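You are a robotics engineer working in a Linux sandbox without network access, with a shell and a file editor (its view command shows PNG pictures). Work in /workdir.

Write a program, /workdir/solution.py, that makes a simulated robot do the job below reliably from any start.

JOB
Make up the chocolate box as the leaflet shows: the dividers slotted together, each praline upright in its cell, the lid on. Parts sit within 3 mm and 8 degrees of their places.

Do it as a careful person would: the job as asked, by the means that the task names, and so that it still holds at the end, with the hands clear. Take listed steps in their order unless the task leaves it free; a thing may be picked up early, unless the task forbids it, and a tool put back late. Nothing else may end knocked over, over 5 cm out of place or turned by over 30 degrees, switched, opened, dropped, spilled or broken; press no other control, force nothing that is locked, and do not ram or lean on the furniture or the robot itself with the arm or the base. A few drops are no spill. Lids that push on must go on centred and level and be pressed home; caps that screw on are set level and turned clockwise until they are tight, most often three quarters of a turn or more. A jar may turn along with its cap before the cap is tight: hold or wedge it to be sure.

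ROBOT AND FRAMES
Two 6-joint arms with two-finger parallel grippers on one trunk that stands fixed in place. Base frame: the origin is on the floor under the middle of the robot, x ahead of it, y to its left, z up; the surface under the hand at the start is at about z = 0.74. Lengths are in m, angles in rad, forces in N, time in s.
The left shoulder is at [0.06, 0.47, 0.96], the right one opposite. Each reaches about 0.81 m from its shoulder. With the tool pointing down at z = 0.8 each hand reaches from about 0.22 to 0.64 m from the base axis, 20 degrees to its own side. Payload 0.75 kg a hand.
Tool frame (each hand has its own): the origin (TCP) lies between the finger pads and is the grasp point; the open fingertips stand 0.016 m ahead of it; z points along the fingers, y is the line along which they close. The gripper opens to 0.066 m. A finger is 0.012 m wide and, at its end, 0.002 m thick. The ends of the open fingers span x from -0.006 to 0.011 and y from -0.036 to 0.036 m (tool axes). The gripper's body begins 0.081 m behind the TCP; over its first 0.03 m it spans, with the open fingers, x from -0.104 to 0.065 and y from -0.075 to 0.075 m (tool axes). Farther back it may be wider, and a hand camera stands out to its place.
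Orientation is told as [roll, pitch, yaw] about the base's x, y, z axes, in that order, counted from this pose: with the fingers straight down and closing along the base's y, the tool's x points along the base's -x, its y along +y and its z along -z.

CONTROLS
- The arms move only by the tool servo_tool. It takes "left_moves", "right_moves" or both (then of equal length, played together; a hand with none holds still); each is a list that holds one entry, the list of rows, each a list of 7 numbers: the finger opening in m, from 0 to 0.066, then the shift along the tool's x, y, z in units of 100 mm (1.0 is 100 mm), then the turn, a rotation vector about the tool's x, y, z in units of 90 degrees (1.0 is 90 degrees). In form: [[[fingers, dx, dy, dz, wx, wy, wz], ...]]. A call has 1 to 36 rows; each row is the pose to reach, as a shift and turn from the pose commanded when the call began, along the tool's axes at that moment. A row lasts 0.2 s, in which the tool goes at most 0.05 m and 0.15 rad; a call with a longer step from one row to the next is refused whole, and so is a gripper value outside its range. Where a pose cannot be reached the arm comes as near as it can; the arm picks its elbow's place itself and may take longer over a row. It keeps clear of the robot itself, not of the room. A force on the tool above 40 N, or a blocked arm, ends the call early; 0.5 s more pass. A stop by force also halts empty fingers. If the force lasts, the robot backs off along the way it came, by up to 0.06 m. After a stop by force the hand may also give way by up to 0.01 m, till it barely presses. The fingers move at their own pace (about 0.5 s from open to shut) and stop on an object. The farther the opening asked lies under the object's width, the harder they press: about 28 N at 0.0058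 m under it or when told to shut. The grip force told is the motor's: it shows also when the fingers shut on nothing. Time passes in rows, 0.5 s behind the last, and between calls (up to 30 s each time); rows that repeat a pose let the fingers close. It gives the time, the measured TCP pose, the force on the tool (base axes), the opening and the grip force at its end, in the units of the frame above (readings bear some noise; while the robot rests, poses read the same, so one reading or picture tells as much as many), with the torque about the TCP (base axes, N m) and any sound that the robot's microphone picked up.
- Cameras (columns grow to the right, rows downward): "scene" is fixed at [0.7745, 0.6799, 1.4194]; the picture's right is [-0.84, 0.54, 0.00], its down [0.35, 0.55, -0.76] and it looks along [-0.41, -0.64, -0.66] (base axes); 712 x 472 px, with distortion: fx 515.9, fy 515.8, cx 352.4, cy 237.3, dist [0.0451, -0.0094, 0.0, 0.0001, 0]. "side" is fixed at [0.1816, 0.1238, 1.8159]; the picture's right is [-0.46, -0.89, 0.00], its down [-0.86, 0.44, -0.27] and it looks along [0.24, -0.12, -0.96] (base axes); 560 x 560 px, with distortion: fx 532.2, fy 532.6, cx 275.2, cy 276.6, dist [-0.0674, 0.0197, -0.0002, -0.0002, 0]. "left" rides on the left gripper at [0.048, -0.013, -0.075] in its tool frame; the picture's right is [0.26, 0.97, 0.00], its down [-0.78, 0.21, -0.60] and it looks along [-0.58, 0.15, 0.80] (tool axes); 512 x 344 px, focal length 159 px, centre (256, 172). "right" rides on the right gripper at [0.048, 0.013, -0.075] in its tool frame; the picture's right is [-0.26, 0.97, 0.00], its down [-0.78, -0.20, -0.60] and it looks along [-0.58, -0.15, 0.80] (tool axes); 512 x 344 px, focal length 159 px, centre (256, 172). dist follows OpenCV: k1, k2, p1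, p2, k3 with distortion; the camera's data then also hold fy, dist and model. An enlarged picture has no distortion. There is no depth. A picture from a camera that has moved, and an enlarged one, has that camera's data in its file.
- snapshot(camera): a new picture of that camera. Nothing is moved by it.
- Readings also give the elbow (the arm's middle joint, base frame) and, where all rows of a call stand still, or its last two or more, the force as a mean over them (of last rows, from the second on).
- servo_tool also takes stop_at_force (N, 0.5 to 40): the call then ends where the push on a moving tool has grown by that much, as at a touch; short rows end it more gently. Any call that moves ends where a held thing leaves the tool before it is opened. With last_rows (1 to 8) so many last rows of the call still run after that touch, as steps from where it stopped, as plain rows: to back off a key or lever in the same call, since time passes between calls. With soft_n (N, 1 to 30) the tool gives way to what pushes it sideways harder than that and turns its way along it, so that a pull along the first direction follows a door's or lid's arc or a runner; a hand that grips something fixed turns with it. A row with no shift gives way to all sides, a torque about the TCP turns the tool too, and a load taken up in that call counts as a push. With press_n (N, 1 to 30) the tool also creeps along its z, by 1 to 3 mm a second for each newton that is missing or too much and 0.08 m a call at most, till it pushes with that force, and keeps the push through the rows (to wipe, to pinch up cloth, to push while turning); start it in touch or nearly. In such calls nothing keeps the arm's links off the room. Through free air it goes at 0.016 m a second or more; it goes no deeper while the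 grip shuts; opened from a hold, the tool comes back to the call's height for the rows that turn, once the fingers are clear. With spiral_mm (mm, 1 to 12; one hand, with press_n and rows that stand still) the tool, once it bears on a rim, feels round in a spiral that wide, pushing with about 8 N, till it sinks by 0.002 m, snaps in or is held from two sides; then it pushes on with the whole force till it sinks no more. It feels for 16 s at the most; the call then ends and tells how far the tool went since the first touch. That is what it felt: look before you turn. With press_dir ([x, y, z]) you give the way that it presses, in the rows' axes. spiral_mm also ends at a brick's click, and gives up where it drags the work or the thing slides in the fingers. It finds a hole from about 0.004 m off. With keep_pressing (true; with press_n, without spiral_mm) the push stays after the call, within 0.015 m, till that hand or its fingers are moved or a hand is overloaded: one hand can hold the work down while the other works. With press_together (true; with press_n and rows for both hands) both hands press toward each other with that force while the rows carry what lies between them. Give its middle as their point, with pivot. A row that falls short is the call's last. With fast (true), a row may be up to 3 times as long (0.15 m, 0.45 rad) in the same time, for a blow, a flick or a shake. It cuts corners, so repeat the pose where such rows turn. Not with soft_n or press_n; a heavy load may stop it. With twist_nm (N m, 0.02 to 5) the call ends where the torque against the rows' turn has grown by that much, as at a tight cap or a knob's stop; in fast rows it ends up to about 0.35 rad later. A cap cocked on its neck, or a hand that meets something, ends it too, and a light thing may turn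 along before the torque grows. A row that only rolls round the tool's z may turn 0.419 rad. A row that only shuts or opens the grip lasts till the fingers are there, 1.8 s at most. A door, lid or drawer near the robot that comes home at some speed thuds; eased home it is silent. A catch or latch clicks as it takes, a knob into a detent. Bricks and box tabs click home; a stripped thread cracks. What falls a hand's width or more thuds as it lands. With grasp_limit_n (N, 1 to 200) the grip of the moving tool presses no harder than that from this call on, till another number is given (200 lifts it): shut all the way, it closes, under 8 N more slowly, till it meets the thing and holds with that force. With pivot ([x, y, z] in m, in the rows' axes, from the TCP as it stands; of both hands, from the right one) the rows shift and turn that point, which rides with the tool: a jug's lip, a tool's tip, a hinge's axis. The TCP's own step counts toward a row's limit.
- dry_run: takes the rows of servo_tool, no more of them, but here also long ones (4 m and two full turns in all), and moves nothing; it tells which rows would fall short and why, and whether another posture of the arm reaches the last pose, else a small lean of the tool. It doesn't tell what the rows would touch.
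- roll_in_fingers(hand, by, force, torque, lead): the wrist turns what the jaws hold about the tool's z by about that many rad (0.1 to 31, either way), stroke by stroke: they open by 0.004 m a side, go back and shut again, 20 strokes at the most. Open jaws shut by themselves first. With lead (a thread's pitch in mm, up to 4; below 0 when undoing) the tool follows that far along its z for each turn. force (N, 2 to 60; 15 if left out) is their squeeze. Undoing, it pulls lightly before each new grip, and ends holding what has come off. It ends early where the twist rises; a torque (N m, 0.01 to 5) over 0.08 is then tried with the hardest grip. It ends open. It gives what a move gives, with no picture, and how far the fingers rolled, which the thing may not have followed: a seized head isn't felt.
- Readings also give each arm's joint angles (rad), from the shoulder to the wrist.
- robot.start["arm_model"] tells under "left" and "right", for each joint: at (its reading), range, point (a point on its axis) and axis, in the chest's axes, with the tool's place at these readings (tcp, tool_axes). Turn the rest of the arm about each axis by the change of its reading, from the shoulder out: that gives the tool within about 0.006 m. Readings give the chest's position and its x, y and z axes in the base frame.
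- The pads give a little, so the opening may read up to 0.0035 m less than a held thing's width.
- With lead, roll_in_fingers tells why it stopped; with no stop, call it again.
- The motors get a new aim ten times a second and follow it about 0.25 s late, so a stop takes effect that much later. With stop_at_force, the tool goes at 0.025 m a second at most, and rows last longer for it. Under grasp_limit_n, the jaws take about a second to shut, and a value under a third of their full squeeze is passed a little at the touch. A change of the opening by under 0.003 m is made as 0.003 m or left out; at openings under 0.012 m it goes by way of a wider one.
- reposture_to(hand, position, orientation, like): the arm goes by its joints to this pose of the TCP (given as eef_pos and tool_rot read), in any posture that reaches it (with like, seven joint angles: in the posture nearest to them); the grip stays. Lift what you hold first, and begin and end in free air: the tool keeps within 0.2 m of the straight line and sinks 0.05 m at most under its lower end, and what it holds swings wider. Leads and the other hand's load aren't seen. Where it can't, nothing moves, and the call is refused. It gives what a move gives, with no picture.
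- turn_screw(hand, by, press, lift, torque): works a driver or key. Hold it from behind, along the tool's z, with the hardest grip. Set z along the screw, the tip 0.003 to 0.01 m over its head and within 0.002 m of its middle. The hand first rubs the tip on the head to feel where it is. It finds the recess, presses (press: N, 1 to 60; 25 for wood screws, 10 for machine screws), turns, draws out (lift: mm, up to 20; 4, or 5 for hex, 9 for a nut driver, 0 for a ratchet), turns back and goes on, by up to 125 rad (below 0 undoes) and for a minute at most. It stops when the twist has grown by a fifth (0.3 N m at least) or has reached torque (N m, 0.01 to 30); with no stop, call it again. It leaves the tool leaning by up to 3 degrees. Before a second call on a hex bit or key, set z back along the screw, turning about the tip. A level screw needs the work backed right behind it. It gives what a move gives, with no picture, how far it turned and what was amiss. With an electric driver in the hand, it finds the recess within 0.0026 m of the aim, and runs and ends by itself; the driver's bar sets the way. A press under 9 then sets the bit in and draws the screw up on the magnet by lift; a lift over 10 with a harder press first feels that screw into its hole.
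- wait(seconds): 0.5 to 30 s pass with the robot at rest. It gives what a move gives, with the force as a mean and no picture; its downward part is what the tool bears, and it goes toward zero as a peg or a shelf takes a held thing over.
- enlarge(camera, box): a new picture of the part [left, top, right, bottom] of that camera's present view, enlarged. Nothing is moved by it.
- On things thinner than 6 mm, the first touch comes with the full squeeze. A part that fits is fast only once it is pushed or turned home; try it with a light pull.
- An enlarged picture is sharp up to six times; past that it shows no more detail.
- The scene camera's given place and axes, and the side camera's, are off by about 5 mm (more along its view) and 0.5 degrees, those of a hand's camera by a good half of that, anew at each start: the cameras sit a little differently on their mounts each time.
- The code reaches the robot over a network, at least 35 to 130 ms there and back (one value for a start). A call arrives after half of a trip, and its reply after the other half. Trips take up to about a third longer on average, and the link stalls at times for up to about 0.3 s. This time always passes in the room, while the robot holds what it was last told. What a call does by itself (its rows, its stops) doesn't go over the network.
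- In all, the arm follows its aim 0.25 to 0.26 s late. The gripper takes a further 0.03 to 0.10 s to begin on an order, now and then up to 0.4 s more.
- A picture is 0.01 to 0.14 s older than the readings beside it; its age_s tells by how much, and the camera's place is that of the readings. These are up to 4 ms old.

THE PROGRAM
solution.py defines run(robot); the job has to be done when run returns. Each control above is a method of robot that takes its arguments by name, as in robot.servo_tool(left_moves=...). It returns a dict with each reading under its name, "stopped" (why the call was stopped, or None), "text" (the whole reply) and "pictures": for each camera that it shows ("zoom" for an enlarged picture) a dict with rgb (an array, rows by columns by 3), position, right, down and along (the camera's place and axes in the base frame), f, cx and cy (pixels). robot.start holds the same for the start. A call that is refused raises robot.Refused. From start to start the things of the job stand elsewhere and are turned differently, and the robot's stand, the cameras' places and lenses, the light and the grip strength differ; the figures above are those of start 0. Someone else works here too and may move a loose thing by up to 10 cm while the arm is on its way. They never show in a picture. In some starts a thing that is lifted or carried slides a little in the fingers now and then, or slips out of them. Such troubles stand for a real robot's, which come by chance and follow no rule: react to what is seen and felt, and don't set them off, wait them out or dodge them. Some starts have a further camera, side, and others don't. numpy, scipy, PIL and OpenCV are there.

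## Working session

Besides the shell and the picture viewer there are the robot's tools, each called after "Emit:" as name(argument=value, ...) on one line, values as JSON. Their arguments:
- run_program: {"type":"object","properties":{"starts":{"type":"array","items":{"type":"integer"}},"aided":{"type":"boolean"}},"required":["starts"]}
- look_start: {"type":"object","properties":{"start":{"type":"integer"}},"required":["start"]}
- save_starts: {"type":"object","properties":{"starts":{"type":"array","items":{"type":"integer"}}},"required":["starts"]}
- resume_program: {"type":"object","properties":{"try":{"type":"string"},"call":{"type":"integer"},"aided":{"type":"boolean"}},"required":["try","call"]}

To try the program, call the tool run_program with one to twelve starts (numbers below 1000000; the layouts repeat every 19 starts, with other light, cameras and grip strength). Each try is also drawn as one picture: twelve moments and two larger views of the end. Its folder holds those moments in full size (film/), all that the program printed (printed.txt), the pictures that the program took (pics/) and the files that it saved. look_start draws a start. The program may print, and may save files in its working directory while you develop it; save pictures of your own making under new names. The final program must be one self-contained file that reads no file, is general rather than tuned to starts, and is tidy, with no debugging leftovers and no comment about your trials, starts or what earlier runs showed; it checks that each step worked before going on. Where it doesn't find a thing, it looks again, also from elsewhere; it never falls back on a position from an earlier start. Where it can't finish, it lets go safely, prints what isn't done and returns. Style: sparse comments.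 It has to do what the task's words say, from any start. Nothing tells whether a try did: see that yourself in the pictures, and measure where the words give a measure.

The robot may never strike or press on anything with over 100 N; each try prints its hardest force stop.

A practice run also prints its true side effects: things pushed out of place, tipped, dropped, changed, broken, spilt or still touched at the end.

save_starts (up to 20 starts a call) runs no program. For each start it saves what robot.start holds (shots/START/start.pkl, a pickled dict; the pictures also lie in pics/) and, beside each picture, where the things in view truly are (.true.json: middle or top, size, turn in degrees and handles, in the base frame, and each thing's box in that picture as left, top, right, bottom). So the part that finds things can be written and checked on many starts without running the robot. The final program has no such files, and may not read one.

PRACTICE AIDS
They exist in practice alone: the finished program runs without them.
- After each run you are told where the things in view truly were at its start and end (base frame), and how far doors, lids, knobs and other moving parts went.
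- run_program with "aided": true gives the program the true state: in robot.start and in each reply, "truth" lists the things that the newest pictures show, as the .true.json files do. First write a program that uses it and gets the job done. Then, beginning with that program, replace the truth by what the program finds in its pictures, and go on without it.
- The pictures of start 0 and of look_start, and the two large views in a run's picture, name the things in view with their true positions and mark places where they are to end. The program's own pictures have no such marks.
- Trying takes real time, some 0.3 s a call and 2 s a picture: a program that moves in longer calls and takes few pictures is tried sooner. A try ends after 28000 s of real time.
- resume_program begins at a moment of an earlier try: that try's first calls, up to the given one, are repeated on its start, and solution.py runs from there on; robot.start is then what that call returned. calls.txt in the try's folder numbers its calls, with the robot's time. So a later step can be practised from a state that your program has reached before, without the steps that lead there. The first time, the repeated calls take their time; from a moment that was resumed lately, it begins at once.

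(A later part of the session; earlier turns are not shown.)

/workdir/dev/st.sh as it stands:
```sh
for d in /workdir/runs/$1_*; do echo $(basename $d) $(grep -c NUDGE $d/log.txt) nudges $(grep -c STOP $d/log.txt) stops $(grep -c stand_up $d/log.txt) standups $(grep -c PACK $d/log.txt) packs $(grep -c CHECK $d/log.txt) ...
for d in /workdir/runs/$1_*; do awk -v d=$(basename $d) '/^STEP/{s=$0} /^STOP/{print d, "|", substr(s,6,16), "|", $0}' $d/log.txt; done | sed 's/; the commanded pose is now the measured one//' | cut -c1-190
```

Emit:
run_program(starts=[183,194,195,196,197,198,199,200,201,202,203,204])

```text
start 183: the program ran to its end; ended at 849 s after 714 calls; force stops 0; side effects: none; picture: runs/045_start183/film.png
truly, at the start (base frame, m): chocolate box middle [0.456, 0.142, 0.755], turned 141.0 degrees; long divider middle [0.567, 0.371, 0.756], turned -90.0 degrees; short divider middle [0.497, 0.452, 0.756], turned -90.0 degrees; short divider middle [0.497, 0.332, 0.756], turned -90.0 degrees; short divider middle [0.431, 0.322, 0.756], turned -90.0 degrees; red praline middle [0.39, -0.164, 0.756], turned 112.0 degrees; gold praline middle [0.607, -0.147, 0.752], turned 84.0 degrees; blue praline middle [0.508, -0.042, 0.757], turned 135.0 degrees; white praline middle [0.409, -0.325, 0.752], turned -66.0 degrees; blue praline middle [0.394, -0.087, 0.757], turned -176.0 degrees; white praline middle [0.548, -0.233, 0.756], turned 88.0 degrees; gold praline middle [0.481, -0.282, 0.756], turned 4.0 degrees; red praline middle [0.531, -0.087, 0.756], turned 53.0 degrees; chocolate box lid middle [0.354, 0.393, 0.765], turned -90.0 degrees; chocolate box parts board middle [0.436, -0.155, 0.743], turned -92.0 degrees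; chocolate box parts board middle [0.452, 0.392, 0.746], turned -90.0 degrees
truly, at the end (base frame, m): chocolate box middle [0.369, 0.066, 0.755], turned 150.0 degrees; long divider middle [0.37, 0.067, 0.753], turned -30.0 degrees; short divider middle [0.37, 0.066, 0.753], turned 60.0 degrees; short divider middle [0.335, 0.087, 0.753], turned 60.0 degrees; short divider middle [0.404, 0.046, 0.753], turned 60.0 degrees; red praline middle [0.327, 0.113, 0.753], turned 144.0 degrees; gold praline middle [0.378, 0.04, 0.753], turned -148.0 degrees; blue praline middle [0.307, 0.08, 0.754], turned -180.0 degrees; white praline middle [0.342, 0.059, 0.753], turned 75.0 degrees; blue praline middle [0.396, 0.074, 0.754], turned -161.0 degrees; white praline middle [0.431, 0.054, 0.753], turned 104.0 degrees; gold praline middle [0.362, 0.093, 0.753], turned 35.0 degrees; red praline middle [0.411, 0.019, 0.753], turned 38.0 degrees; chocolate box lid middle [0.368, 0.066, 0.776], turned -30.0 degrees; chocolate box parts board middle [0.445, 0.392, 0.746], turned -90.0 degrees; chocolate box parts board middle [0.436, -0.155, 0.743], turned -92.0 degrees
The chocolate box is made up.

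start 194: the program ran to its end; ended at 755 s after 637 calls; force stops 0; side effects: none; picture: runs/045_start194/film.png
truly, at the start (base frame, m): chocolate box middle [0.498, 0.15, 0.755], turned 138.0 degrees; long divider middle [0.539, 0.391, 0.756], turned -93.0 degrees; short divider middle [0.473, 0.474, 0.756], turned -93.0 degrees; short divider middle [0.467, 0.354, 0.756], turned -93.0 degrees; short divider middle [0.402, 0.348, 0.756], turned -93.0 degrees; red praline middle [0.33, -0.011, 0.756], turned 171.0 degrees; gold praline middle [0.404, -0.213, 0.756], turned -50.0 degrees; blue praline middle [0.594, -0.226, 0.757], turned 154.0 degrees; white praline middle [0.414, -0.277, 0.756], turned -54.0 degrees; blue praline middle [0.459, -0.21, 0.757], turned -151.0 degrees; white praline middle [0.39, -0.005, 0.756], turned 64.0 degrees; gold praline middle [0.595, -0.165, 0.756], turned 29.0 degrees; red praline middle [0.544, -0.14, 0.756], turned 108.0 degrees; chocolate box lid middle [0.363, 0.488, 0.765], turned -29.0 degrees; chocolate box parts board middle [0.459, -0.148, 0.743], turned -97.0 degrees
truly, at the end (base frame, m): chocolate box middle [0.383, 0.083, 0.755], turned 151.0 degrees; long divider middle [0.383, 0.083, 0.753], turned -29.0 degrees; short divider middle [0.383, 0.083, 0.753], turned -119.0 degrees; short divider middle [0.348, 0.102, 0.754], turned 61.0 degrees; short divider middle [0.418, 0.064, 0.754], turned 60.0 degrees; red praline middle [0.34, 0.129, 0.753], turned -176.0 degrees; gold praline middle [0.376, 0.111, 0.753], turned -5.0 degrees; blue praline middle [0.321, 0.095, 0.754], turned -160.0 degrees; white praline middle [0.445, 0.071, 0.753], turned -24.0 degrees;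 blue praline middle [0.41, 0.09, 0.754], turned -134.0 degrees; white praline middle [0.356, 0.075, 0.753], turned 67.0 degrees; gold praline middle [0.391, 0.056, 0.753], turned 60.0 degrees; red praline middle [0.425, 0.036, 0.753], turned 123.0 degrees; chocolate box lid middle [0.382, 0.083, 0.776], turned -29.0 degrees; chocolate box parts board middle [0.425, 0.417, 0.746], turned -93.0 degrees; chocolate box parts board middle [0.459, -0.148, 0.743], turned -97.0 degrees
The chocolate box is made up.

start 195: the program ran to its end; ended at 922 s after 738 calls; force stops 0; side effects: none; picture: runs/045_start195/film.png
truly, at the start (base frame, m): chocolate box middle [0.491, 0.096, 0.755], turned -26.0 degrees; long divider middle [0.572, 0.341, 0.756], turned -87.0 degrees; short divider middle [0.497, 0.417, 0.756], turned -87.0 degrees; short divider middle [0.504, 0.297, 0.756], turned -87.0 degrees; short divider middle [0.44, 0.284, 0.756], turned -87.0 degrees; red praline middle [0.36, -0.317, 0.756], turned -16.0 degrees; gold praline middle [0.561, -0.235, 0.756], turned -120.0 degrees; blue praline middle [0.465, -0.129, 0.757], turned 67.0 degrees; white praline middle [0.597, -0.033, 0.75], turned 165.0 degrees; blue praline middle [0.448, -0.336, 0.757], turned 11.0 degrees; white praline middle [0.573, -0.172, 0.756], turned 21.0 degrees; gold praline middle [0.467, -0.278, 0.756], turned -116.0 degrees; red praline middle [0.3, -0.325, 0.756], turned -123.0 degrees; chocolate box lid middle [0.374, 0.418, 0.765], turned -174.0 degrees; chocolate box parts board middle [0.443, -0.208, 0.743], turned -91.0 degrees; chocolate box parts board middle [0.456, 0.355, 0.746], turned -87.0 degrees
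truly, at the end (base frame, m): chocolate box middle [0.316, 0.026, 0.755], turned -90.0 degrees; long divider middle [0.316, 0.027, 0.753], turned -90.0 degrees; short divider middle [0.316, 0.026, 0.753], turned 179.0 degrees; short divider middle [0.316, 0.067, 0.753], turned -179.0 degrees; short divider middle [0.316, -0.013, 0.753], turned 180.0 degrees; red praline middle [0.297, -0.034, 0.753], turned 0.0 degrees; gold praline middle [0.296, 0.005, 0.753], turned -104.0 degrees; blue praline middle [0.295, 0.086, 0.754], turned 126.0 degrees; white praline middle [0.296, 0.046, 0.753], turned 136.0 degrees; blue praline middle [0.335, 0.005, 0.754], turned 41.0 degrees; white praline middle [0.337, -0.033, 0.753], turned 50.0 degrees; gold praline middle [0.336, 0.046, 0.753], turned -101.0 degrees; red praline middle [0.336, 0.085, 0.753], turned -74.0 degrees; chocolate box lid middle [0.315, 0.026, 0.776], turned -90.0 degrees; chocolate box parts board middle [0.451, 0.355, 0.746], turned -87.0 degrees; chocolate box parts board middle [0.443, -0.208, 0.743], turned -91.0 degrees
The chocolate box is made up.

start 196: the program ran to its end; ended at 887 s after 722 calls; force stops 0; side effects: none; picture: runs/045_start196/film.png
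truly, at the start (base frame, m): chocolate box middle [0.502, 0.14, 0.755], turned -114.0 degrees; long divider middle [0.613, 0.37, 0.756], turned -90.0 degrees; short divider middle [0.543, 0.45, 0.756], turned -90.0 degrees; short divider middle [0.543, 0.33, 0.756], turned -90.0 degrees; short divider middle [0.478, 0.32, 0.756], turned -90.0 degrees; red praline middle [0.537, -0.17, 0.756], turned 89.0 degrees; gold praline middle [0.356, -0.039, 0.753], turned -109.0 degrees; blue praline middle [0.339, -0.269, 0.755], turned 108.0 degrees; white praline middle [0.6, -0.213, 0.756], turned -158.0 degrees; blue praline middle [0.362, -0.186, 0.757], turned -68.0 degrees; white praline middle [0.46, -0.158, 0.756], turned -105.0 degrees; gold praline middle [0.659, -0.154, 0.753], turned 170.0 degrees; red praline middle [0.483, -0.337, 0.754], turned -6.0 degrees; chocolate box lid middle [0.399, 0.379, 0.765], turned 91.0 degrees; chocolate box parts board middle [0.498, -0.19, 0.743], turned -90.0 degrees; chocolate box parts board middle [0.498, 0.39, 0.746], turned -90.0 degrees
truly, at the end (base frame, m): chocolate box middle [0.406, 0.073, 0.755], turned -31.0 degrees; long divider middle [0.407, 0.073, 0.753], turned -31.0 degrees; short divider middle [0.407, 0.073, 0.753], turned 59.0 degrees; short divider middle [0.441, 0.052, 0.753], turned 59.0 degrees; short divider middle [0.373, 0.093, 0.753], turned 59.0 degrees; red praline middle [0.365, 0.12, 0.753], turned 134.0 degrees; gold praline middle [0.399, 0.101, 0.753], turned -154.0 degrees; blue praline middle [0.344, 0.086, 0.754], turned 179.0 degrees; white praline middle [0.378, 0.067, 0.753], turned -129.0 degrees; blue praline middle [0.434, 0.08, 0.754], turned -37.0 degrees; white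 praline middle [0.468, 0.06, 0.753], turned -104.0 degrees; gold praline middle [0.413, 0.045, 0.753], turned -129.0 degrees; red praline middle [0.447, 0.025, 0.753], turned 34.0 degrees; chocolate box lid middle [0.407, 0.073, 0.776], turned -31.0 degrees; chocolate box parts board middle [0.495, 0.39, 0.746], turned -90.0 degrees; chocolate box parts board middle [0.498, -0.19, 0.743], turned -90.0 degrees
The chocolate box is made up.

start 197: the program ran to its end; ended at 1248 s after 1021 calls; force stops 0; side effects: none; picture: runs/045_start197/film.png
truly, at the start (base frame, m): chocolate box middle [0.497, 0.159, 0.755], turned -170.0 degrees; long divider middle [0.563, 0.4, 0.756], turned -89.0 degrees; short divider middle [0.492, 0.48, 0.756], turned -89.0 degrees; short divider middle [0.493, 0.36, 0.756], turned -89.0 degrees; short divider middle [0.428, 0.349, 0.756], turned -89.0 degrees; red praline middle [0.461, -0.217, 0.756], turned -42.0 degrees; gold praline middle [0.275, -0.088, 0.752], turned 93.0 degrees; blue praline middle [0.625, -0.021, 0.75], turned -8.0 degrees; white praline middle [0.558, -0.093, 0.756], turned 44.0 degrees; blue praline middle [0.404, -0.15, 0.757], turned -157.0 degrees; white praline middle [0.518, -0.24, 0.756], turned -8.0 degrees; gold praline middle [0.303, -0.133, 0.756], turned -149.0 degrees; red praline middle [0.486, -0.09, 0.756], turned -13.0 degrees; chocolate box lid middle [0.323, 0.502, 0.764], turned 88.0 degrees; chocolate box parts board middle [0.45, -0.163, 0.743], turned -87.0 degrees; chocolate box parts board middle [0.448, 0.419, 0.746], turned -89.0 degrees
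truly, at the end (base frame, m): chocolate box middle [0.379, 0.02, 0.755], turned 152.0 degrees; long divider middle [0.379, 0.019, 0.753], turned -28.0 degrees; short divider middle [0.379, 0.019, 0.753], turned -119.0 degrees; short divider middle [0.414, 0.0, 0.753], turned 62.0 degrees; short divider middle [0.343, 0.038, 0.753], turned 61.0 degrees; red praline middle [0.335, 0.065, 0.753], turned 3.0 degrees; gold praline middle [0.387, -0.007, 0.753], turned -133.0 degrees; blue praline middle [0.317, 0.03, 0.754], turned -133.0 degrees; white praline middle [0.353, 0.012, 0.753], turned 83.0 degrees; blue praline middle [0.405, 0.027, 0.754], turned -140.0 degrees; white praline middle [0.441, 0.009, 0.753], turned 9.0 degrees; gold praline middle [0.371, 0.047, 0.753], turned -164.0 degrees; red praline middle [0.422, -0.027, 0.753], turned -57.0 degrees; chocolate box lid middle [0.432, 0.185, 0.759], turned -35.0 degrees; chocolate box parts board middle [0.445, 0.419, 0.746], turned -89.0 degrees; chocolate box parts board middle [0.458, -0.194, 0.743], turned -87.0 degrees
Stopped: the lid could not be put on. Not done: the lid.

start 198: the program ran to its end; ended at 799 s after 653 calls; force stops 0; side effects: none; picture: runs/045_start198/film.png
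truly, at the start (base frame, m): chocolate box middle [0.507, 0.097, 0.755], turned -91.0 degrees; long divider middle [0.558, 0.419, 0.756], turned -80.0 degrees; short divider middle [0.475, 0.486, 0.756], turned -80.0 degrees; short divider middle [0.495, 0.368, 0.756], turned -80.0 degrees; short divider middle [0.433, 0.347, 0.756], turned -80.0 degrees; red praline middle [0.596, -0.018, 0.754], turned 32.0 degrees; gold praline middle [0.523, -0.171, 0.756], turned 20.0 degrees; blue praline middle [0.292, -0.057, 0.757], turned 137.0 degrees; white praline middle [0.322, -0.097, 0.756], turned -87.0 degrees; blue praline middle [0.568, -0.212, 0.757], turned 167.0 degrees; white praline middle [0.325, -0.231, 0.756], turned 178.0 degrees; gold praline middle [0.366, -0.046, 0.756], turned -95.0 degrees; red praline middle [0.393, -0.205, 0.756], turned 65.0 degrees; chocolate box lid middle [0.364, 0.331, 0.765], turned 91.0 degrees; chocolate box parts board middle [0.453, -0.169, 0.743], turned -83.0 degrees; chocolate box parts board middle [0.441, 0.42, 0.746], turned -80.0 degrees
truly, at the end (base frame, m): chocolate box middle [0.359, 0.061, 0.755], turned -31.0 degrees; long divider middle [0.358, 0.062, 0.753], turned -31.0 degrees; short divider middle [0.358, 0.062, 0.753], turned 60.0 degrees; short divider middle [0.393, 0.041, 0.753], turned 59.0 degrees; short divider middle [0.324, 0.082, 0.753], turned 59.0 degrees; red praline middle [0.401, 0.014, 0.753], turned 5.0 degrees; gold praline middle [0.367, 0.034, 0.753], turned 49.0 degrees; blue praline middle [0.387, 0.068, 0.754], turned 121.0 degrees; white praline middle [0.331, 0.055, 0.753], turned -88.0 degrees; blue praline middle [0.299, 0.073, 0.754], turned -134.0 degrees; white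 praline middle [0.421, 0.048, 0.753], turned -167.0 degrees; gold praline middle [0.352, 0.089, 0.753], turned -97.0 degrees; red praline middle [0.318, 0.109, 0.753], turned 110.0 degrees; chocolate box lid middle [0.358, 0.061, 0.776], turned -30.0 degrees; chocolate box parts board middle [0.435, 0.419, 0.746], turned -80.0 degrees; chocolate box parts board middle [0.453, -0.169, 0.743], turned -83.0 degrees
The chocolate box is made up.

start 199: the program ran to its end; ended at 733 s after 596 calls; force stops 0; side effects: none; picture: runs/045_start199/film.png
truly, at the start (base frame, m): chocolate box middle [0.505, 0.096, 0.755], turned 133.0 degrees; long divider middle [0.573, 0.339, 0.756], turned -91.0 degrees; short divider middle [0.504, 0.42, 0.756], turned -91.0 degrees; short divider middle [0.502, 0.301, 0.756], turned -91.0 degrees; short divider middle [0.437, 0.292, 0.756], turned -91.0 degrees; red praline middle [0.464, -0.34, 0.756], turned 32.0 degrees; gold praline middle [0.513, -0.177, 0.756], turned -78.0 degrees; blue praline middle [0.577, -0.276, 0.757], turned -1.0 degrees; white praline middle [0.381, -0.178, 0.756], turned 135.0 degrees; blue praline middle [0.415, -0.28, 0.757], turned -95.0 degrees; white praline middle [0.293, -0.08, 0.756], turned -100.0 degrees; gold praline middle [0.48, -0.126, 0.756], turned 30.0 degrees; red praline middle [0.517, -0.251, 0.756], turned 105.0 degrees; chocolate box lid middle [0.338, 0.328, 0.765], turned -91.0 degrees; chocolate box parts board middle [0.439, -0.205, 0.743], turned -88.0 degrees
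truly, at the end (base frame, m): chocolate box middle [0.311, 0.034, 0.755], turned 90.0 degrees; long divider middle [0.311, 0.034, 0.753], turned -90.0 degrees; short divider middle [0.311, 0.035, 0.753], turned -180.0 degrees; short divider middle [0.311, -0.005, 0.753], turned 178.0 degrees; short divider middle [0.311, 0.074, 0.753], turned 180.0 degrees; red praline middle [0.331, 0.094, 0.753], turned 76.0 degrees; gold praline middle [0.332, 0.054, 0.753], turned -63.0 degrees; blue praline middle [0.291, 0.093, 0.754], turned 90.0 degrees; white praline middle [0.33, -0.026, 0.753], turned 135.0 degrees; blue praline middle [0.33, 0.013, 0.754], turned -80.0 degrees; white praline middle [0.292, 0.054, 0.753], turned -131.0 degrees; gold praline middle [0.292, 0.014, 0.753], turned 30.0 degrees; red praline middle [0.291, -0.026, 0.753], turned 120.0 degrees; chocolate box lid middle [0.311, 0.034, 0.776], turned -90.0 degrees; chocolate box parts board middle [0.457, 0.361, 0.746], turned -91.0 degrees; chocolate box parts board middle [0.439, -0.205, 0.743], turned -88.0 degrees
The chocolate box is made up.

start 200: the program ran to its end; ended at 899 s after 673 calls; force stops 0; side effects: none; picture: runs/045_start200/film.png
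truly, at the start (base frame, m): chocolate box middle [0.496, 0.033, 0.755], turned 158.0 degrees; long divider middle [0.563, 0.32, 0.756], turned -90.0 degrees; short divider middle [0.493, 0.4, 0.756], turned -90.0 degrees; short divider middle [0.493, 0.28, 0.756], turned -90.0 degrees; short divider middle [0.428, 0.27, 0.756], turned -90.0 degrees; red praline middle [0.357, -0.128, 0.756], turned -83.0 degrees; gold praline middle [0.495, -0.342, 0.756], turned 117.0 degrees; blue praline middle [0.259, -0.13, 0.75], turned 100.0 degrees; white praline middle [0.295, -0.336, 0.756], turned 144.0 degrees; blue praline middle [0.454, -0.072, 0.75], turned 12.0 degrees; white praline middle [0.441, -0.372, 0.756], turned 130.0 degrees; gold praline middle [0.407, -0.294, 0.756], turned 79.0 degrees; red praline middle [0.574, -0.185, 0.756], turned -117.0 degrees; chocolate box lid middle [0.359, 0.414, 0.765], turned 73.0 degrees; chocolate box parts board middle [0.44, -0.243, 0.743], turned -89.0 degrees; chocolate box parts board middle [0.448, 0.34, 0.746], turned -90.0 degrees
truly, at the end (base frame, m): chocolate box middle [0.315, 0.028, 0.755], turned 90.0 degrees; long divider middle [0.315, 0.028, 0.753], turned -90.0 degrees; short divider middle [0.315, 0.028, 0.753], turned -179.0 degrees; short divider middle [0.315, 0.067, 0.753], turned -179.0 degrees; short divider middle [0.315, -0.013, 0.753], turned -180.0 degrees; red praline middle [0.334, 0.089, 0.753], turned -70.0 degrees; gold praline middle [0.295, 0.007, 0.753], turned 148.0 degrees; blue praline middle [0.294, 0.087, 0.754], turned -55.0 degrees; white praline middle [0.335, -0.032, 0.753], turned 159.0 degrees; blue praline middle [0.334, 0.007, 0.754], turned -45.0 degrees;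 white praline middle [0.295, 0.046, 0.753], turned 145.0 degrees; gold praline middle [0.334, 0.048, 0.753], turned 95.0 degrees; red praline middle [0.296, -0.033, 0.753], turned -101.0 degrees; chocolate box lid middle [0.315, 0.028, 0.776], turned -90.0 degrees; chocolate box parts board middle [0.448, 0.34, 0.746], turned -90.0 degrees; chocolate box parts board middle [0.44, -0.243, 0.743], turned -89.0 degrees
The chocolate box is made up.

start 201: the program ran to its end; ended at 795 s after 617 calls; force stops 0; side effects: none; picture: runs/045_start201/film.png
truly, at the start (base frame, m): chocolate box middle [0.428, 0.139, 0.755], turned -126.0 degrees; long divider middle [0.517, 0.431, 0.756], turned -79.0 degrees; short divider middle [0.433, 0.496, 0.756], turned -79.0 degrees; short divider middle [0.455, 0.378, 0.756], turned -79.0 degrees; short divider middle [0.393, 0.356, 0.756], turned -79.0 degrees; red praline middle [0.558, 0.011, 0.754], turned -88.0 degrees; gold praline middle [0.312, -0.265, 0.756], turned -143.0 degrees; blue praline middle [0.399, -0.248, 0.757], turned 4.0 degrees; white praline middle [0.31, -0.035, 0.756], turned 141.0 degrees; blue praline middle [0.363, -0.205, 0.757], turned -176.0 degrees; white praline middle [0.473, -0.224, 0.756], turned -6.0 degrees; gold praline middle [0.472, -0.013, 0.756], turned 63.0 degrees; red praline middle [0.274, -0.144, 0.756], turned 13.0 degrees; chocolate box lid middle [0.303, 0.51, 0.765], turned 91.0 degrees; chocolate box parts board middle [0.407, -0.141, 0.743], turned -88.0 degrees; chocolate box parts board middle [0.4, 0.429, 0.746], turned -79.0 degrees
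truly, at the end (base frame, m): chocolate box middle [0.31, 0.079, 0.755], turned 150.0 degrees; long divider middle [0.311, 0.079, 0.753], turned -29.0 degrees; short divider middle [0.345, 0.06, 0.753], turned 60.0 degrees; short divider middle [0.276, 0.099, 0.753], turned 60.0 degrees; red praline middle [0.353, 0.031, 0.753], turned -73.0 degrees; gold praline middle [0.303, 0.106, 0.753], turned -126.0 degrees; blue praline middle [0.249, 0.092, 0.754], turned 80.0 degrees; white praline middle [0.283, 0.072, 0.753], turned 171.0 degrees; blue praline middle [0.338, 0.087, 0.754], turned -162.0 degrees; white praline middle [0.372, 0.067, 0.753], turned 9.0 degrees; gold praline middle [0.317, 0.052, 0.753], turned 77.0 degrees; red praline middle [0.269, 0.127, 0.753], turned 62.0 degrees; chocolate box lid middle [0.31, 0.08, 0.776], turned -30.0 degrees; chocolate box parts board middle [0.394, 0.428, 0.746], turned -79.0 degrees; chocolate box parts board middle [0.407, -0.141, 0.743], turned -88.0 degrees
The chocolate box is made up.

start 202: the program ran to its end; ended at 934 s after 677 calls; force stops 0; side effects: none; picture: runs/045_start202/film.png
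truly, at the start (base frame, m): chocolate box middle [0.456, 0.142, 0.755], turned 141.0 degrees; long divider middle [0.567, 0.371, 0.756], turned -90.0 degrees; short divider middle [0.497, 0.452, 0.756], turned -90.0 degrees; short divider middle [0.497, 0.332, 0.756], turned -90.0 degrees; short divider middle [0.431, 0.322, 0.756], turned -90.0 degrees; red praline middle [0.39, -0.164, 0.756], turned 112.0 degrees; gold praline middle [0.607, -0.147, 0.752], turned 84.0 degrees; blue praline middle [0.508, -0.042, 0.757], turned 135.0 degrees; white praline middle [0.409, -0.325, 0.752], turned -66.0 degrees; blue praline middle [0.394, -0.087, 0.757], turned -176.0 degrees; white praline middle [0.548, -0.233, 0.756], turned 88.0 degrees; gold praline middle [0.481, -0.282, 0.756], turned 4.0 degrees; red praline middle [0.531, -0.087, 0.756], turned 53.0 degrees; chocolate box lid middle [0.354, 0.393, 0.765], turned -90.0 degrees; chocolate box parts board middle [0.436, -0.155, 0.743], turned -92.0 degrees; chocolate box parts board middle [0.452, 0.392, 0.746], turned -90.0 degrees
truly, at the end (base frame, m): chocolate box middle [0.366, 0.072, 0.755], turned 153.0 degrees; long divider middle [0.366, 0.073, 0.753], turned -27.0 degrees; short divider middle [0.365, 0.073, 0.753], turned 63.0 degrees; short divider middle [0.402, 0.055, 0.753], turned 63.0 degrees; short divider middle [0.33, 0.091, 0.753], turned 62.0 degrees; red praline middle [0.321, 0.116, 0.753], turned 146.0 degrees; gold praline middle [0.375, 0.045, 0.753], turned -145.0 degrees; blue praline middle [0.304, 0.082, 0.754], turned -177.0 degrees; white praline middle [0.339, 0.065, 0.753], turned 79.0 degrees; blue praline middle [0.392, 0.081, 0.754], turned -159.0 degrees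; white praline middle [0.428, 0.063, 0.753], turned 106.0 degrees; gold praline middle [0.357, 0.101, 0.753], turned 51.0 degrees; red praline middle [0.41, 0.027, 0.753], turned 56.0 degrees; chocolate box lid middle [0.365, 0.072, 0.776], turned -27.0 degrees; chocolate box parts board middle [0.448, 0.393, 0.746], turned -91.0 degrees; chocolate box parts board middle [0.436, -0.155, 0.743], turned -92.0 degrees
The chocolate box is made up.

start 203: the program ran to its end; ended at 801 s after 669 calls; force stops 0; side effects: none; picture: runs/045_start203/film.png
truly, at the start (base frame, m): chocolate box middle [0.482, 0.147, 0.755], turned 25.0 degrees; long divider middle [0.574, 0.392, 0.756], turned -90.0 degrees; short divider middle [0.505, 0.472, 0.756], turned -90.0 degrees; short divider middle [0.504, 0.352, 0.756], turned -90.0 degrees; short divider middle [0.439, 0.343, 0.756], turned -90.0 degrees; red praline middle [0.604, -0.107, 0.754], turned -56.0 degrees; gold praline middle [0.556, -0.226, 0.756], turned 55.0 degrees; blue praline middle [0.299, -0.033, 0.757], turned 84.0 degrees; white praline middle [0.444, -0.068, 0.756], turned -75.0 degrees; blue praline middle [0.429, -0.226, 0.757], turned 112.0 degrees; white praline middle [0.506, -0.07, 0.756], turned 106.0 degrees; gold praline middle [0.338, -0.261, 0.756], turned -3.0 degrees; red praline middle [0.453, -0.283, 0.756], turned -46.0 degrees; chocolate box lid middle [0.383, 0.506, 0.765], turned 72.0 degrees; chocolate box parts board middle [0.446, -0.155, 0.743], turned -91.0 degrees; chocolate box parts board middle [0.46, 0.413, 0.746], turned -90.0 degrees
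truly, at the end (base frame, m): chocolate box middle [0.364, 0.071, 0.755], turned -30.0 degrees; long divider middle [0.364, 0.071, 0.753], turned -30.0 degrees; short divider middle [0.363, 0.071, 0.753], turned -120.0 degrees; short divider middle [0.399, 0.051, 0.753], turned 61.0 degrees; short divider middle [0.329, 0.091, 0.754], turned 60.0 degrees; red praline middle [0.406, 0.022, 0.753], turned -45.0 degrees; gold praline middle [0.372, 0.045, 0.753], turned 86.0 degrees; blue praline middle [0.303, 0.083, 0.754], turned 100.0 degrees; white praline middle [0.427, 0.058, 0.753], turned -75.0 degrees; blue praline middle [0.391, 0.078, 0.754], turned 141.0 degrees; white praline middle [0.337, 0.064, 0.753], turned 122.0 degrees; gold praline middle [0.357, 0.098, 0.753], turned 44.0 degrees; red praline middle [0.322, 0.116, 0.753], turned 14.0 degrees; chocolate box lid middle [0.363, 0.071, 0.776], turned -30.0 degrees; chocolate box parts board middle [0.455, 0.412, 0.746], turned -90.0 degrees; chocolate box parts board middle [0.446, -0.155, 0.743], turned -91.0 degrees
The chocolate box is made up.

start 204: the program ran to its end; ended at 833 s after 663 calls; force stops 0; side effects: none; picture: runs/045_start204/film.png
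truly, at the start (base frame, m): chocolate box middle [0.506, 0.0, 0.755], turned 168.0 degrees; long divider middle [0.562, 0.222, 0.756], turned -90.0 degrees; short divider middle [0.491, 0.301, 0.756], turned -90.0 degrees; short divider middle [0.492, 0.181, 0.756], turned -90.0 degrees; short divider middle [0.427, 0.171, 0.756], turned -90.0 degrees; red praline middle [0.3, -0.305, 0.754], turned 68.0 degrees; gold praline middle [0.547, -0.299, 0.756], turned 96.0 degrees; blue praline middle [0.496, -0.467, 0.757], turned -166.0 degrees; white praline middle [0.578, -0.218, 0.756], turned 145.0 degrees; blue praline middle [0.448, -0.289, 0.757], turned -24.0 degrees; white praline middle [0.461, -0.398, 0.756], turned 42.0 degrees; gold praline middle [0.301, -0.25, 0.753], turned -170.0 degrees; red praline middle [0.337, -0.193, 0.756], turned 91.0 degrees; chocolate box lid middle [0.411, 0.367, 0.765], turned 84.0 degrees; chocolate box parts board middle [0.459, -0.333, 0.743], turned -91.0 degrees; chocolate box parts board middle [0.447, 0.241, 0.746], turned -90.0 degrees
truly, at the end (base frame, m): chocolate box middle [0.318, 0.002, 0.755], turned 89.0 degrees; long divider middle [0.318, 0.002, 0.753], turned -92.0 degrees; short divider middle [0.319, 0.042, 0.753], turned 178.0 degrees; short divider middle [0.318, 0.002, 0.753], turned 179.0 degrees; short divider middle [0.317, -0.038, 0.753], turned 178.0 degrees; red praline middle [0.298, -0.058, 0.753], turned 111.0 degrees; gold praline middle [0.338, 0.021, 0.753], turned 124.0 degrees; blue praline middle [0.3, 0.062, 0.754], turned -48.0 degrees; white praline middle [0.3, 0.022, 0.753], turned -111.0 degrees; blue praline middle [0.338, -0.018, 0.754], turned -10.0 degrees; white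 praline middle [0.339, -0.058, 0.753], turned 71.0 degrees; gold praline middle [0.299, -0.019, 0.753], turned -125.0 degrees; red praline middle [0.338, 0.062, 0.753], turned 90.0 degrees; chocolate box lid middle [0.318, 0.002, 0.776], turned -91.0 degrees; chocolate box parts board middle [0.459, -0.332, 0.743], turned -91.0 degrees; chocolate box parts board middle [0.448, 0.241, 0.746], turned -90.0 degrees
The chocolate box is made up.
```

```bash
cd /workdir; bash dev/st.sh 045; awk '/STEP the lid/{p=1} p' runs/045_start197/log.txt | cut -c1-200; cat src/85_lid.py
```

```text
045_start183 0 nudges 0 stops 3 standups 8 packs 4 checks 1 lid 1 carry 4 pinched 0 squared
045_start194 0 nudges 0 stops 0 standups 8 packs 4 checks 1 lid 1 carry 4 pinched 0 squared
045_start195 2 nudges 1 stops 3 standups 8 packs 5 checks 1 lid 1 carry 5 pinched 0 squared
045_start196 0 nudges 0 stops 4 standups 8 packs 5 checks 1 lid 1 carry 5 pinched 0 squared
045_start197 0 nudges 0 stops 6 standups 10 packs 8 checks 1 lid 1 carry 8 pinched 0 squared
045_start198 0 nudges 1 stops 1 standups 9 packs 4 checks 1 lid 2 carry 4 pinched 1 squared
045_start199 0 nudges 0 stops 0 standups 8 packs 4 checks 1 lid 1 carry 4 pinched 0 squared
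045_start200 0 nudges 0 stops 4 standups 9 packs 4 checks 1 lid 1 carry 4 pinched 0 squared
045_start201 0 nudges 0 stops 1 standups 9 packs 5 checks 1 lid 1 carry 5 pinched 0 squared
045_start202 0 nudges 0 stops 3 standups 8 packs 4 checks 1 lid 1 carry 4 pinched 0 squared
045_start203 1 nudges 0 stops 1 standups 8 packs 4 checks 1 lid 1 carry 4 pinched 0 squared
045_start204 0 nudges 0 stops 2 standups 9 packs 4 checks 1 lid 1 carry 4 pinched 0 squared
045_start195 | the pralines 460 | STOP right stopped in row 1 (right hand): the held thing left the tool [-1.  -1.2  0.3] 489.9 <[325.8  84.9 783.4] [-81.4 139.9  14.3]>
045_start198 | the pralines 439 | STOP right stopped in row 4 (right hand): the held thing left the tool [0.8 0.8 1.3] 671.0 <[ 478.4 -381.   795.3] [-21.5 169.    2.1]>
STEP the lid 1012.0
close left 237 <[357.9  63.5 740.4] [ -0.1   0.2 -30.5]> 0.93 351
  watch 238 <[358.9  62.3 740.4] [ -0.1   0.  -30.4]> 0.91 295
close left 240 <[321.8 465.7 748.7] [-1.6  0.9 87.5]> 0.53 247
print [65, 7]
close left 241 <[322.3 464.4 748. ] [-5.9 -3.1 87.3]> 0.51 155
     trim 2 True [-0.2  0.7  0.5 -0.1] [-0.2  0.7  0.5] [-0.1  1.3  0.8]
lid gripped 0.017 33.4 <[-0.7  0.1 31.5] [ -0.2 180.    0.2]> 0 [ -1.79   8.92 144.72   8.7   21.59  80.1 ]
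close left 242 <[356.1  62.4 815.6] [ -0.3   0.3 -30.9]> 0.52 97
  watch 243 <[359.   62.5 740.5] [  0.3   0.  -30.3]> 0.85 209
  held <[-0.7  0.4 32.3] [   0.7 -179.8   -0.7]>
close left 244 <[355.6  70.8 784.5] [ -5.8  -1.4 -30.6]> 0.53 97
  watch 245 <[359.1  62.4 740.5] [  0.3  -0.1 -30.4]> 0.94 191
  held <[-0.7  0.4 32.2] [   0.7 -179.7   -0.7]>
     trim 0 True [ 1.1  0.4 -0.1  0.1] [ 1.1  0.4 -0.1] [ 1.1  0.4 -0.1]
     trim 3 True [-1.   0.5 -1.2  0.2] [-1.7  0.  -2.8] [-1.   0.5 -1.2]
  hooked <[-0.8 -1.  -1.1] [-0.  -0.1  0.2]> [-5.7  6.2  3.2] []
  down <[ -5.4   0.9 -13.7] [ 0.3 -1.2 -0.5]> [-1.1  2.7 19.3] []
close left 246 <[357.   64.2 813.9] [ -0.3   2.4 -31.1]> 0.52 97
  watch 247 <[361.3  58.4 740.5] [  0.3   0.  -30.7]> 0.78 196
  held <[-0.7 -0.6 32.2] [   1.7 -177.8   -2.2]>
close left 248 <[358.5  67.5 784.1] [ -5.8  -1.1 -30.8]> 0.52 96
  watch 249 <[361.5  58.1 740.7] [  0.2  -0.1 -30.9]> 0.93 192
  held <[-0.7 -0.3 32.5] [   1.7 -177.8   -2.9]>
     trim 1 True [-1.  -0.4  0.5 -0.1] [-1.  -0.6  0.3] [ 1.6 -0.4  0.5]
     trim 1 True [-0.6 -0.  -0.7 -0. ] [-0.7 -0.  -1.1] [-0.6 -0.  -0.7]
  hooked <[-0.5 -0.1 -0.6] [ 0.3 -0.2 -0. ]> [-2.1  4.2  5.8] []
  down <[-4.9  1.7 -7.7] [ 0.4 -0.8 -0.1]> [ 3.8 -1.5 16.9] []
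close left 250 <[358.1  59.2 812.4] [  0.9   7.4 -31.4]> 0.53 99
  watch 251 <[361.8  52.1 740.6] [  0.3  -0.1 -31.7]> 0.8 193
  held <[-0.7 -1.2 32.3] [   2.6 -170.8   -4.2]>
close left 252 <[367.3  55.9 783.3] [ -5.7  -1.1 -31.7]> 0.55 108
  watch 253 <[361.8  52.1 740.7] [  0.2  -0.2 -31.8]> 0.91 191
  held <[-11.   -1.4  33.6] [   2.4 -171.2   -4.2]>
     trim 2 True [-1.   0.3 -0.5  0.1] [-7.9 -4.  -0.5] [-1.   0.3  1.3]
     trim 0 True [-0.6  1.   0.3  0.1] [-0.6  1.   0.3] [-0.6  1.   0.3]
  hooked <[-0.2 -1.1  0.3] [0.  0.2 0.1]> [ 2.2 -2.3  8.1] []
  down <[-6.8  1.8 -8. ] [ 0.4 -0.8 -0.6]> [-1.6  4.1 17.9] []
close left 254 <[366.   51.3 813.6] [  0.8   6.3 -31.6]> 0.52 119
  watch 255 <[361.6  47.7 740.6] [  0.3  -0.  -31. ]> 0.79 199
  held <[-16.9  -1.7  36.2] [   1.9 -165.1   -5.3]>
close left 256 <[359.5  53.7 783.8] [ -5.2  -1.3 -31.5]> 0.62 149
  watch 257 <[361.6  47.7 740.7] [  0.3  -0.1 -31. ]> 0.87 181
  held <[-18.8  -2.1  36.9] [   2.6 -165.3   -4.1]>
     trim 2 True [ 1.  -0.2  0.9  0.2] [-1.7 -0.2  0.6] [1.4 0.7 1.6]
     trim 0 True [ 0.8  0.5 -0.1  0.4] [ 0.8  0.5 -0.1] [ 0.8  0.5 -0.1]
  hooked <[ 0.6 -0.1 -0.5] [-0.3  0.4  0.5]> [-1.8  1.2 12.2] []
  down <[-9.7  0.7 -8.2] [ 0.5 -1.5 -0.2]> [ 1.4  1.6 20.1] []
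close left 258 <[358.2  49.9 807.6] [  1.4   6.  -29.2]> 0.5 116
  watch 259 <[362.3  43.  740.6] [  0.2  -0.1 -29.9]> 0.75 180
  held <[-18.8  -2.1  36.9] [   2.6 -165.3   -4.1]>
close left 260 <[359.5  51.6 776.6] [ -2.8   4.8 -28.9]> 0.5 117
  watch 261 <[362.3  42.9 740.7] [  0.3  -0.1 -30. ]> 0.89 178
  held <[-18.9  -1.2  40.9] [   0.7 -159.1   -2.3]>
     trim 1 True [-0.9 -0.4  1.5 -0.2] [-0.9 -0.4  1.5] [ 0.8 -0.4  7.8]
     trim 4 False [-2.2  1.2 -2.8  0.6] [-2.2  1.1 -4.4] [-1.3  1.9 -2.8]
  hooked <[-2.2 -2.3 -1.8] [-0.5 -0.3  0.9]> [-4.9  6.   8.7] []
  down <[-10.    2.1  -6.9] [ 0.2 -1.2 -0.7]> [-6.5 12.8 18.9] []
close left 262 <[353.   46.4 809.3] [  1.4   5.9 -30.4]> 0.49 112
  watch 263 <[362.9  39.1 740.6] [  0.2  -0.2 -29.8]> 0.79 203
  held <[-18.9  -1.2  40.9] [   0.7 -159.1   -2.3]>
close left 264 <[356.4  49.2 777.5] [ -3.7   4.5 -30.1]> 0.51 123
  watch 265 <[362.8  39.1 740.7] [  0.3  -0.1 -29.7]> 0.84 178
  held <[-15.2  -1.3  43.2] [   1.3 -153.5   -1.7]>
     trim 3 True [0.3 0.3 0.5 0.1] [ 0.3 -0.5  0.5] [4.  1.7 6.9]
     trim 3 True [-1.2  1.4 -1.2  0.2] [-1.2  1.1 -1.2] [-0.6  2.4 -0.7]
  hooked <[-1.  -1.6 -0.7] [0.3 0.1 0.1]> [-2.5  2.1  8.4] []
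  down <[-9.6 -0.1 -6.3] [ 0.2 -1.  -1. ]> [-7.3 13.1 20.4] []
close left 266 <[354.8  45.3 808.7] [  1.4   5.9 -29.6]> 0.54 126
  watch 267 <[374.4  28.1 740.2] [  0.2  -0.  -28.5]> 0.8 173
  held <[-7.6 -0.9 41.8] [   1.  -148.    -1.8]>
close left 268 <[368.2  38.4 780.6] [ -5.4  -1.1 -28.3]> 0.56 129
  watch 269 <[374.4  27.8 740.6] [  0.2  -0.1 -28.6]> 0.88 184
  held <[-4.8 -1.2 40.1] [   1.4 -148.    -1.1]>
     trim 2 True [ 0.   1.1  0.7 -0.3] [0.  0.4 0.7] [4.3 1.1 3.8]
     trim 4 False [-2.  -0.1 -2.8  0.5] [-2.4 -0.1 -3.8] [-2.   0.9 -2.8]
  hooked <[-2.6 -2.2 -1.2] [-1.8 -0.6  1.9]> [-1.6  4.7  6.7] []
  down <[-13.5  -1.2  -8.2] [ 0.5 -1.3 -0.6]> [-6.3 11.5 21.7] []
close left 270 <[371.3  32.1 809.1] [  0.4   2.5 -27.9]> 0.52 120
  watch 271 <[375.3  26.7 740.6] [  0.2  -0.1 -28.4]> 0.85 212
  held <[-3.4 -0.6 40.1] [   0.9 -146.2   -1.2]>
close left 272 <[369.5  34.8 779.5] [ -3.3  -1.9 -28.5]> 0.55 127
  watch 273 <[375.3  26.6 740.6] [  0.2  -0.1 -28.4]> 0.89 178
  held <[-1.4 -1.3 39.8] [   2.3 -146.3    2.1]>
     trim 3 True [ 0.7 -0.4  0.6 -0.4] [ 0.7 -0.4  0.6] [2.1 2.2 4.9]
     trim 4 False [-3.   1.7 -2.5  1. ] [-3.2  1.3 -3.3] [-2.2  2.3 -2.5]
  hooked <[-2.4 -3.  -0.6] [ 0.2 -0.5  1.2]> [ 1.1 -3.   9.3] []
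  down <[-10.2   1.5  -4.2] [-0.  -1.1  0.3]> [-7.  11.1 19.5] []
close left 274 <[372.4  30.3 813. ] [  1.    6.4 -28.4]> 0.53 130
  watch 275 <[376.5  24.6 740.6] [  0.2  -0.2 -28.6]> 0.85 229
  held <[ 1.8 -0.7 39.9] [   2.1 -140.     1.6]>
close left 276 <[369.5  33.2 779.2] [ -5.6  -0.8 -28.9]> 0.56 137
  watch 277 <[376.5  24.5 740.6] [  0.2  -0.2 -28.6]> 0.89 180
  held <[ 2.8 -1.  39. ] [   2.2 -140.2    1.9]>
     trim 3 True [-0.9  0.9  0.1  0.2] [-0.9 -1.2  0.1] [3.1 2.9 5.2]
     trim 4 True [-1.5  1.1 -1.7  1. ] [-2.2  0.8 -2.4] [-1.5  1.1 -1.7]
  hooked <[-1.  -1.6 -0.6] [ 0.4 -1.   1.2]> [ 0.   0.7 10.2] []
  down <[-10.2   0.5  -4. ] [-0.2 -1.1  0.1]> [-5.9 11.5 19.5] []
close left 278 <[374.6  26.  812. ] [  1.6   5.9 -28.7]> 0.58 145
  watch 279 <[377.6  22.  740.8] [  0.3  -0.1 -28.6]> 0.84 199
  held <[ 4.4 -0.7 40.6] [   2.1 -134.     2. ]>
close left 280 <[373.5  32.7 778.5] [ -5.5  -1.  -28.7]> 0.57 145
  watch 281 <[377.6  21.9 740.8] [  0.2  -0.1 -28.7]> 0.89 179
  held <[ 5.6 -1.  39. ] [   2.3 -134.2    1.9]>
     trim 4 True [ 0.5 -0.6  0.   0. ] [ 0.5 -0.8  0. ] [ 3.2 -0.4  5.9]
     trim 3 True [-1.3  0.2 -1.5  0.6] [-1.8  0.1 -2. ] [-1.1  0.2 -1.2]
  hooked <[-1.4 -1.4 -0.1] [-0.4 -0.5  1.5]> [0.5 4.  8.9] []
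  down <[-10.3   1.1  -3.4] [-0.3 -1.2  0.3]> [-6.9 13.2 20.7] []
close left 282 <[372.4  23.9 814.1] [  2.1   5.7 -28.8]> 0.5 148
  watch 283 <[378.3  20.  740.7] [  0.2  -0.2 -28.6]> 0.83 204
  held <[ 9.4 -1.3 37.5] [   2.2 -128.3    2.5]>
close left 284 <[372.2  28.7 777.8] [ -5.3  -0.7 -29. ]> 0.46 138
  watch 285 <[378.4  20.  740.7] [  0.5  -0.2 -28.5]> 0.88 179
  held <[ 9.4 -1.3 37.5] [   2.2 -128.3    2.5]>
     trim 4 True [-0.1  0.7 -0.1  0.2] [-0.1 -1.3 -0.1] [2.2 1.4 6.4]
     trim 3 True [-1.8  1.2 -1.4  0.7] [-1.8  1.2 -1.4] [-0.7  1.7 -1.3]
  hooked <[-1.3 -2.1  0.1] [ 0.2 -0.5  1.2]> [-0.8  2.3  8.8] []
  down <[-10.4   0.   -2.7] [ 0.1 -1.4  0.7]> [-4.1  9.3 19.6] []
close left 286 <[375.3  20.6 801. ] [ -1.4  11.9 -29.1]> 0.17 72
  watch 287 <[379.   18.9 740.5] [  0.2  -0.1 -28.6]> 0.81 199
  held <[ 9.4 -1.3 37.5] [   2.2 -128.3    2.5]>
close left 288 <[364.7  32.1 772.7] [ -7.   10.4 -29. ]> 0.16 63
  watch 289 <[379.   18.8 740.6] [  0.2  -0.2 -28.7]> 0.88 180
  held <[ 9.4 -1.3 37.5] [   2.2 -128.3    2.5]>
     trim 3 True [ 0.3 -1.1  0.9 -0. ] [ 0.3 -1.4  0.9] [ 1.6 -0.8  6.1]
     trim 4 True [-1.1 -0.2 -1.5  0.7] [-1.1 -0.3 -1.8] [ 0.   0.  -1.5]
  hooked <[-1.5 -0.8 -0. ] [-0.  -0.5  1.3]> [-1.9  6.   8.7] []
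  down <[-15.2   1.   -4.3] [-0.  -1.7  0.3]> [-7.2 13.4 23.6] []
Traceback (most recent call last):
  File "solution.py", line 2284, in run
    persist(left_to_do[0][1])
    ~~~~~~~^^^^^^^^^^^^^^^^^^
  File "solution.py", line 2272, in persist
    return step()
  File "solution.py", line 2094, in run
    raise Trouble("the lid could not be put on")
<run_path>.Trouble: the lid could not be put on

# ---------------------------------------------------------------- the lid

LID_PLACE = flat(0, 0, 17.5 * MM, 0)
BY_BOW = pinch(0, 0, LID_HEIGHT + 2 * MM, 0)
HANGING = (4 * MM, 1 * MM, 3 * MM, 2 * DEG, 3 * DEG, 1 * DEG)
WIDELY = (10, 6, 3, 1.5, 1)
TWISTS = [flat(0, 0, 0, angle * DEG) for angle in (0, 7, -7, 15, -15, 180)]


def by_print(view, lid):
    """The lid's pose with the roses at its edge toward -y; the leaflet has them over the near row."""
    strip = np.array(cuboid(range(-70, 71, 2), range(-37, -27, 2), (14,))) * MM

    def redness(pose):
        pixels = view.project(pose @ strip)[None]
        return (likeness(view.colours(pixels), RED) * view.shows(pixels)).sum()

    log('print',[round(float(redness(p))) for p in both_ways(lid)])  #DBG
    return max(both_ways(lid), key=redness)


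class LidStep:
    """The left hand takes the lid by its bow and presses it on, while the right hand's camera follows the box."""

    def __init__(self, table):
        self.table, self.arm = table, table.left
        self.held, self.bridge, self.on_box = BY_BOW.inv, None, False

    def run(self):
        for _ in range(14):
            try:
                if self.holds():
                    self.put_on()
                elif self.bridge is None:
                    self.prepare()
                elif not self.on_box:
                    self.fetch()
                elif self.inspect():
                    return
            except Stopped:
                continue
        raise Trouble("the lid could not be put on")

    def holds(self):
        return self.arm.opening == 0 and 0.01 < self.arm.gap < 0.024

    def facing(self):
        return turned_like(self.table.box, flat(0, 0, 0, self.arm.bearing(self.table.box.p)))

    def tool(self, depth, out=0.0, tilt=0.0):
        """Holds the lid's nearest corner depth mm under the rim, out mm off the box and tilt mm below the rest."""
        box = self.facing()
        x, y = np.where((box.inv @ self.arm.chain.shoulder)[:2] > 0, 1, -1)
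        corner = np.array([83 * x, 43 * y, 0]) * MM
        slant = turn([-y * tilt / 86, x * tilt / 166, 0])
        shift = np.array([out * x, out * y, -depth]) * MM + UP * RIM
        return box @ Pose(corner + shift, slant) @ Pose(-corner) @ self.held.inv

    def in_reach(self):
        return all(self.arm.can(self.tool(depth, -5), 0.595) for depth in (-45, 12))

    def watch(self, things=()):
        """The box as the right hand's camera sees it, or None."""
        table = self.table
        fit = table.track_box(table.zoom(table.right, corners(BOX, table.box)), things)
        return level(fit.pose, TABLE) if fit.share > 0.5 else None

    def prepare(self):
        """The lid will hide the box from the left camera, so both cameras measure it beforehand."""
        table, arm = self.table, self.arm
        table.station()
        if self.in_reach():
            arm.opening = WIDE
            table.travel(arm, self.tool(-30))
            own = table.close_up(arm, BOX, level(table.box, TABLE), [RED], LEVEL, others=table.contents(table.box))
            other = self.watch()
            if own.share > 0.5 and other:
                table.box = level(own.pose, own.pose.p[2])
                self.bridge = table.box @ other.inv
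                return
        table.recover_box()

    def find(self):
        table, arm = self.table, self.arm
        arm.opening = WIDE
        for views in table.searches(arm, table.lid.p if table.lid else arm.chain.shoulder * [1, 1, 0] + [0.3, -0.08, TABLE]):
            guess = table.lid_in(views)
            if guess:
                table.visit(arm, table.viewpoint(arm, guess.p + UP * LID_HEIGHT, 0.2))
                fit = table.close_up(arm, LID, guess, [RED], RESTING, WIDELY)
                if fit.share > 0.5:
                    table.lid = by_print(*fit.views, fit.pose)
                    return
        raise Trouble("the lid is not found")

    def fetch(self):
        """Takes the lid the way round that it goes on; beyond the wrist's range, the closing fingers turn it a little."""
        table, arm = self.table, self.arm
        self.find()
        lid = table.lid @ table.box.inv @ self.facing()
        twist = next((each for each in TWISTS if all(arm.can(lid @ each @ BY_BOW + UP * up, 0.6) for up in (0, 0.05))), None)
        if twist is None:
            raise Trouble("the lid is out of reach")
        arm.opening = 0.04
        table.travel(arm, lid @ twist @ BY_BOW + UP * 0.04)
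        fit = table.close_up(arm, LID, lid, [RED], RESTING, WIDELY)
        if fit.share > 0.5:
            goal = fit.pose @ twist @ BY_BOW
            arm.line(goal + UP * 0.02, goal, step=0.008)
            arm.trim(goal, PAD, (1.5, 1, 1), 8)
            self.held = arm.pose.inv @ fit.pose @ twist
            arm.grip(0, grasp_limit_n=200)
            log('lid gripped',arm.gap,arm.reply['left_grip_force'],self.held,round(twist.yaw/DEG),arm.q/DEG)  #DBG
            if self.holds():
                arm.line(arm.pose + UP * 0.02, arm.pose + UP * 0.07, step=0.012)
            else:
                arm.grip(0.04)

    def measure(self):
        """Measures the lid in the hand and the box under it; tells whether both were seen."""
        table, arm = self.table, self.arm
        fit = table.close_up(arm, LID, arm.pose @ self.held, [RED], HANGING, WIDELY)
        if fit.share > 0.5:
            self.held = arm.pose.inv @ fit.pose
        box = self.watch([(LID, arm.pose @ self.held)])
        log('  held',self.held)  #DBG
        if box:
            table.box = self.bridge @ box
        else:
            table.recover_box()
        return box is not None

    def put_on(self):
        """Hooks one corner over the box, draws it snug, levels the lid and presses it home."""
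        table, arm = self.table, self.arm
        table.station()
        if not self.in_reach():
            return table.recover_box()
        arm.carry(self.tool(-45))
        table.lid = level(table.box, TABLE)
        if not self.measure():
            return None
        arm.line(self.tool(-6, 4.5, 8), step=0.008)
        if not self.measure():
            return None
        arm.trim(self.tool(-6, 4.5, 8), self.held.p, (1.2, 1.2, 1.5), 6)
        arm.line(self.tool(5, 4.5, 8), step=0.003)
        arm.trim(self.tool(5, 4.5, 8), self.held.p, (1.5, 1.5, 1), 4)
        log('  hooked',self.tool(5,4.5,8).inv@arm.pose,arm.force,true_lid(table))  #DBG
        home = self.tool(12.5, -5)
        arm.line(self.tool(5, -3, 8), self.tool(5, -5), home, step=0.002)
        log('  down',home.inv@arm.pose,arm.force,true_lid(table))  #DBG
        if arm.pose.p[2] - home.p[2] > 5 * MM:
            return arm.line(arm.pose + UP * 0.015, arm.pose + UP * 0.05, step=0.005)
        self.on_box, table.box = True, turned_like(level(home @ self.held, table.box.p[2]), table.box)
        arm.line(home + UP * -0.011, step=0.002)
        arm.send([arm.aim] * 3)
        log('  pressed',home.inv@arm.pose,arm.force,true_lid(table))  #DBG
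        arm.line(home + UP * MM, step=0.004)
        arm.grip(0.034)
        return arm.line(arm.pose + UP * 0.04, step=0.01)

    def inspect(self):
        """Tells whether the lid lies level, right down on the box."""
        table, arm = self.table, self.arm
        arm.opening = WIDE
        table.visit(arm, table.viewpoint(arm, table.box.p + UP * RIM, 0.22, slant=0.3))
        home = table.box @ LID_PLACE
        lid = table.close_up(arm, LID, home, [RED], RESTING, WIDELY, [(BOX, table.box)])
        log('LID',home.inv@lid.pose,round(lid.share,2),true_lid(table))  #DBG
        self.on_box = lid.share > 0.5 and abs(lid.pose.p[2] - home.p[2]) < 3 * MM and lid.pose.tilt < 2.2 * DEG
        return self.on_box
```

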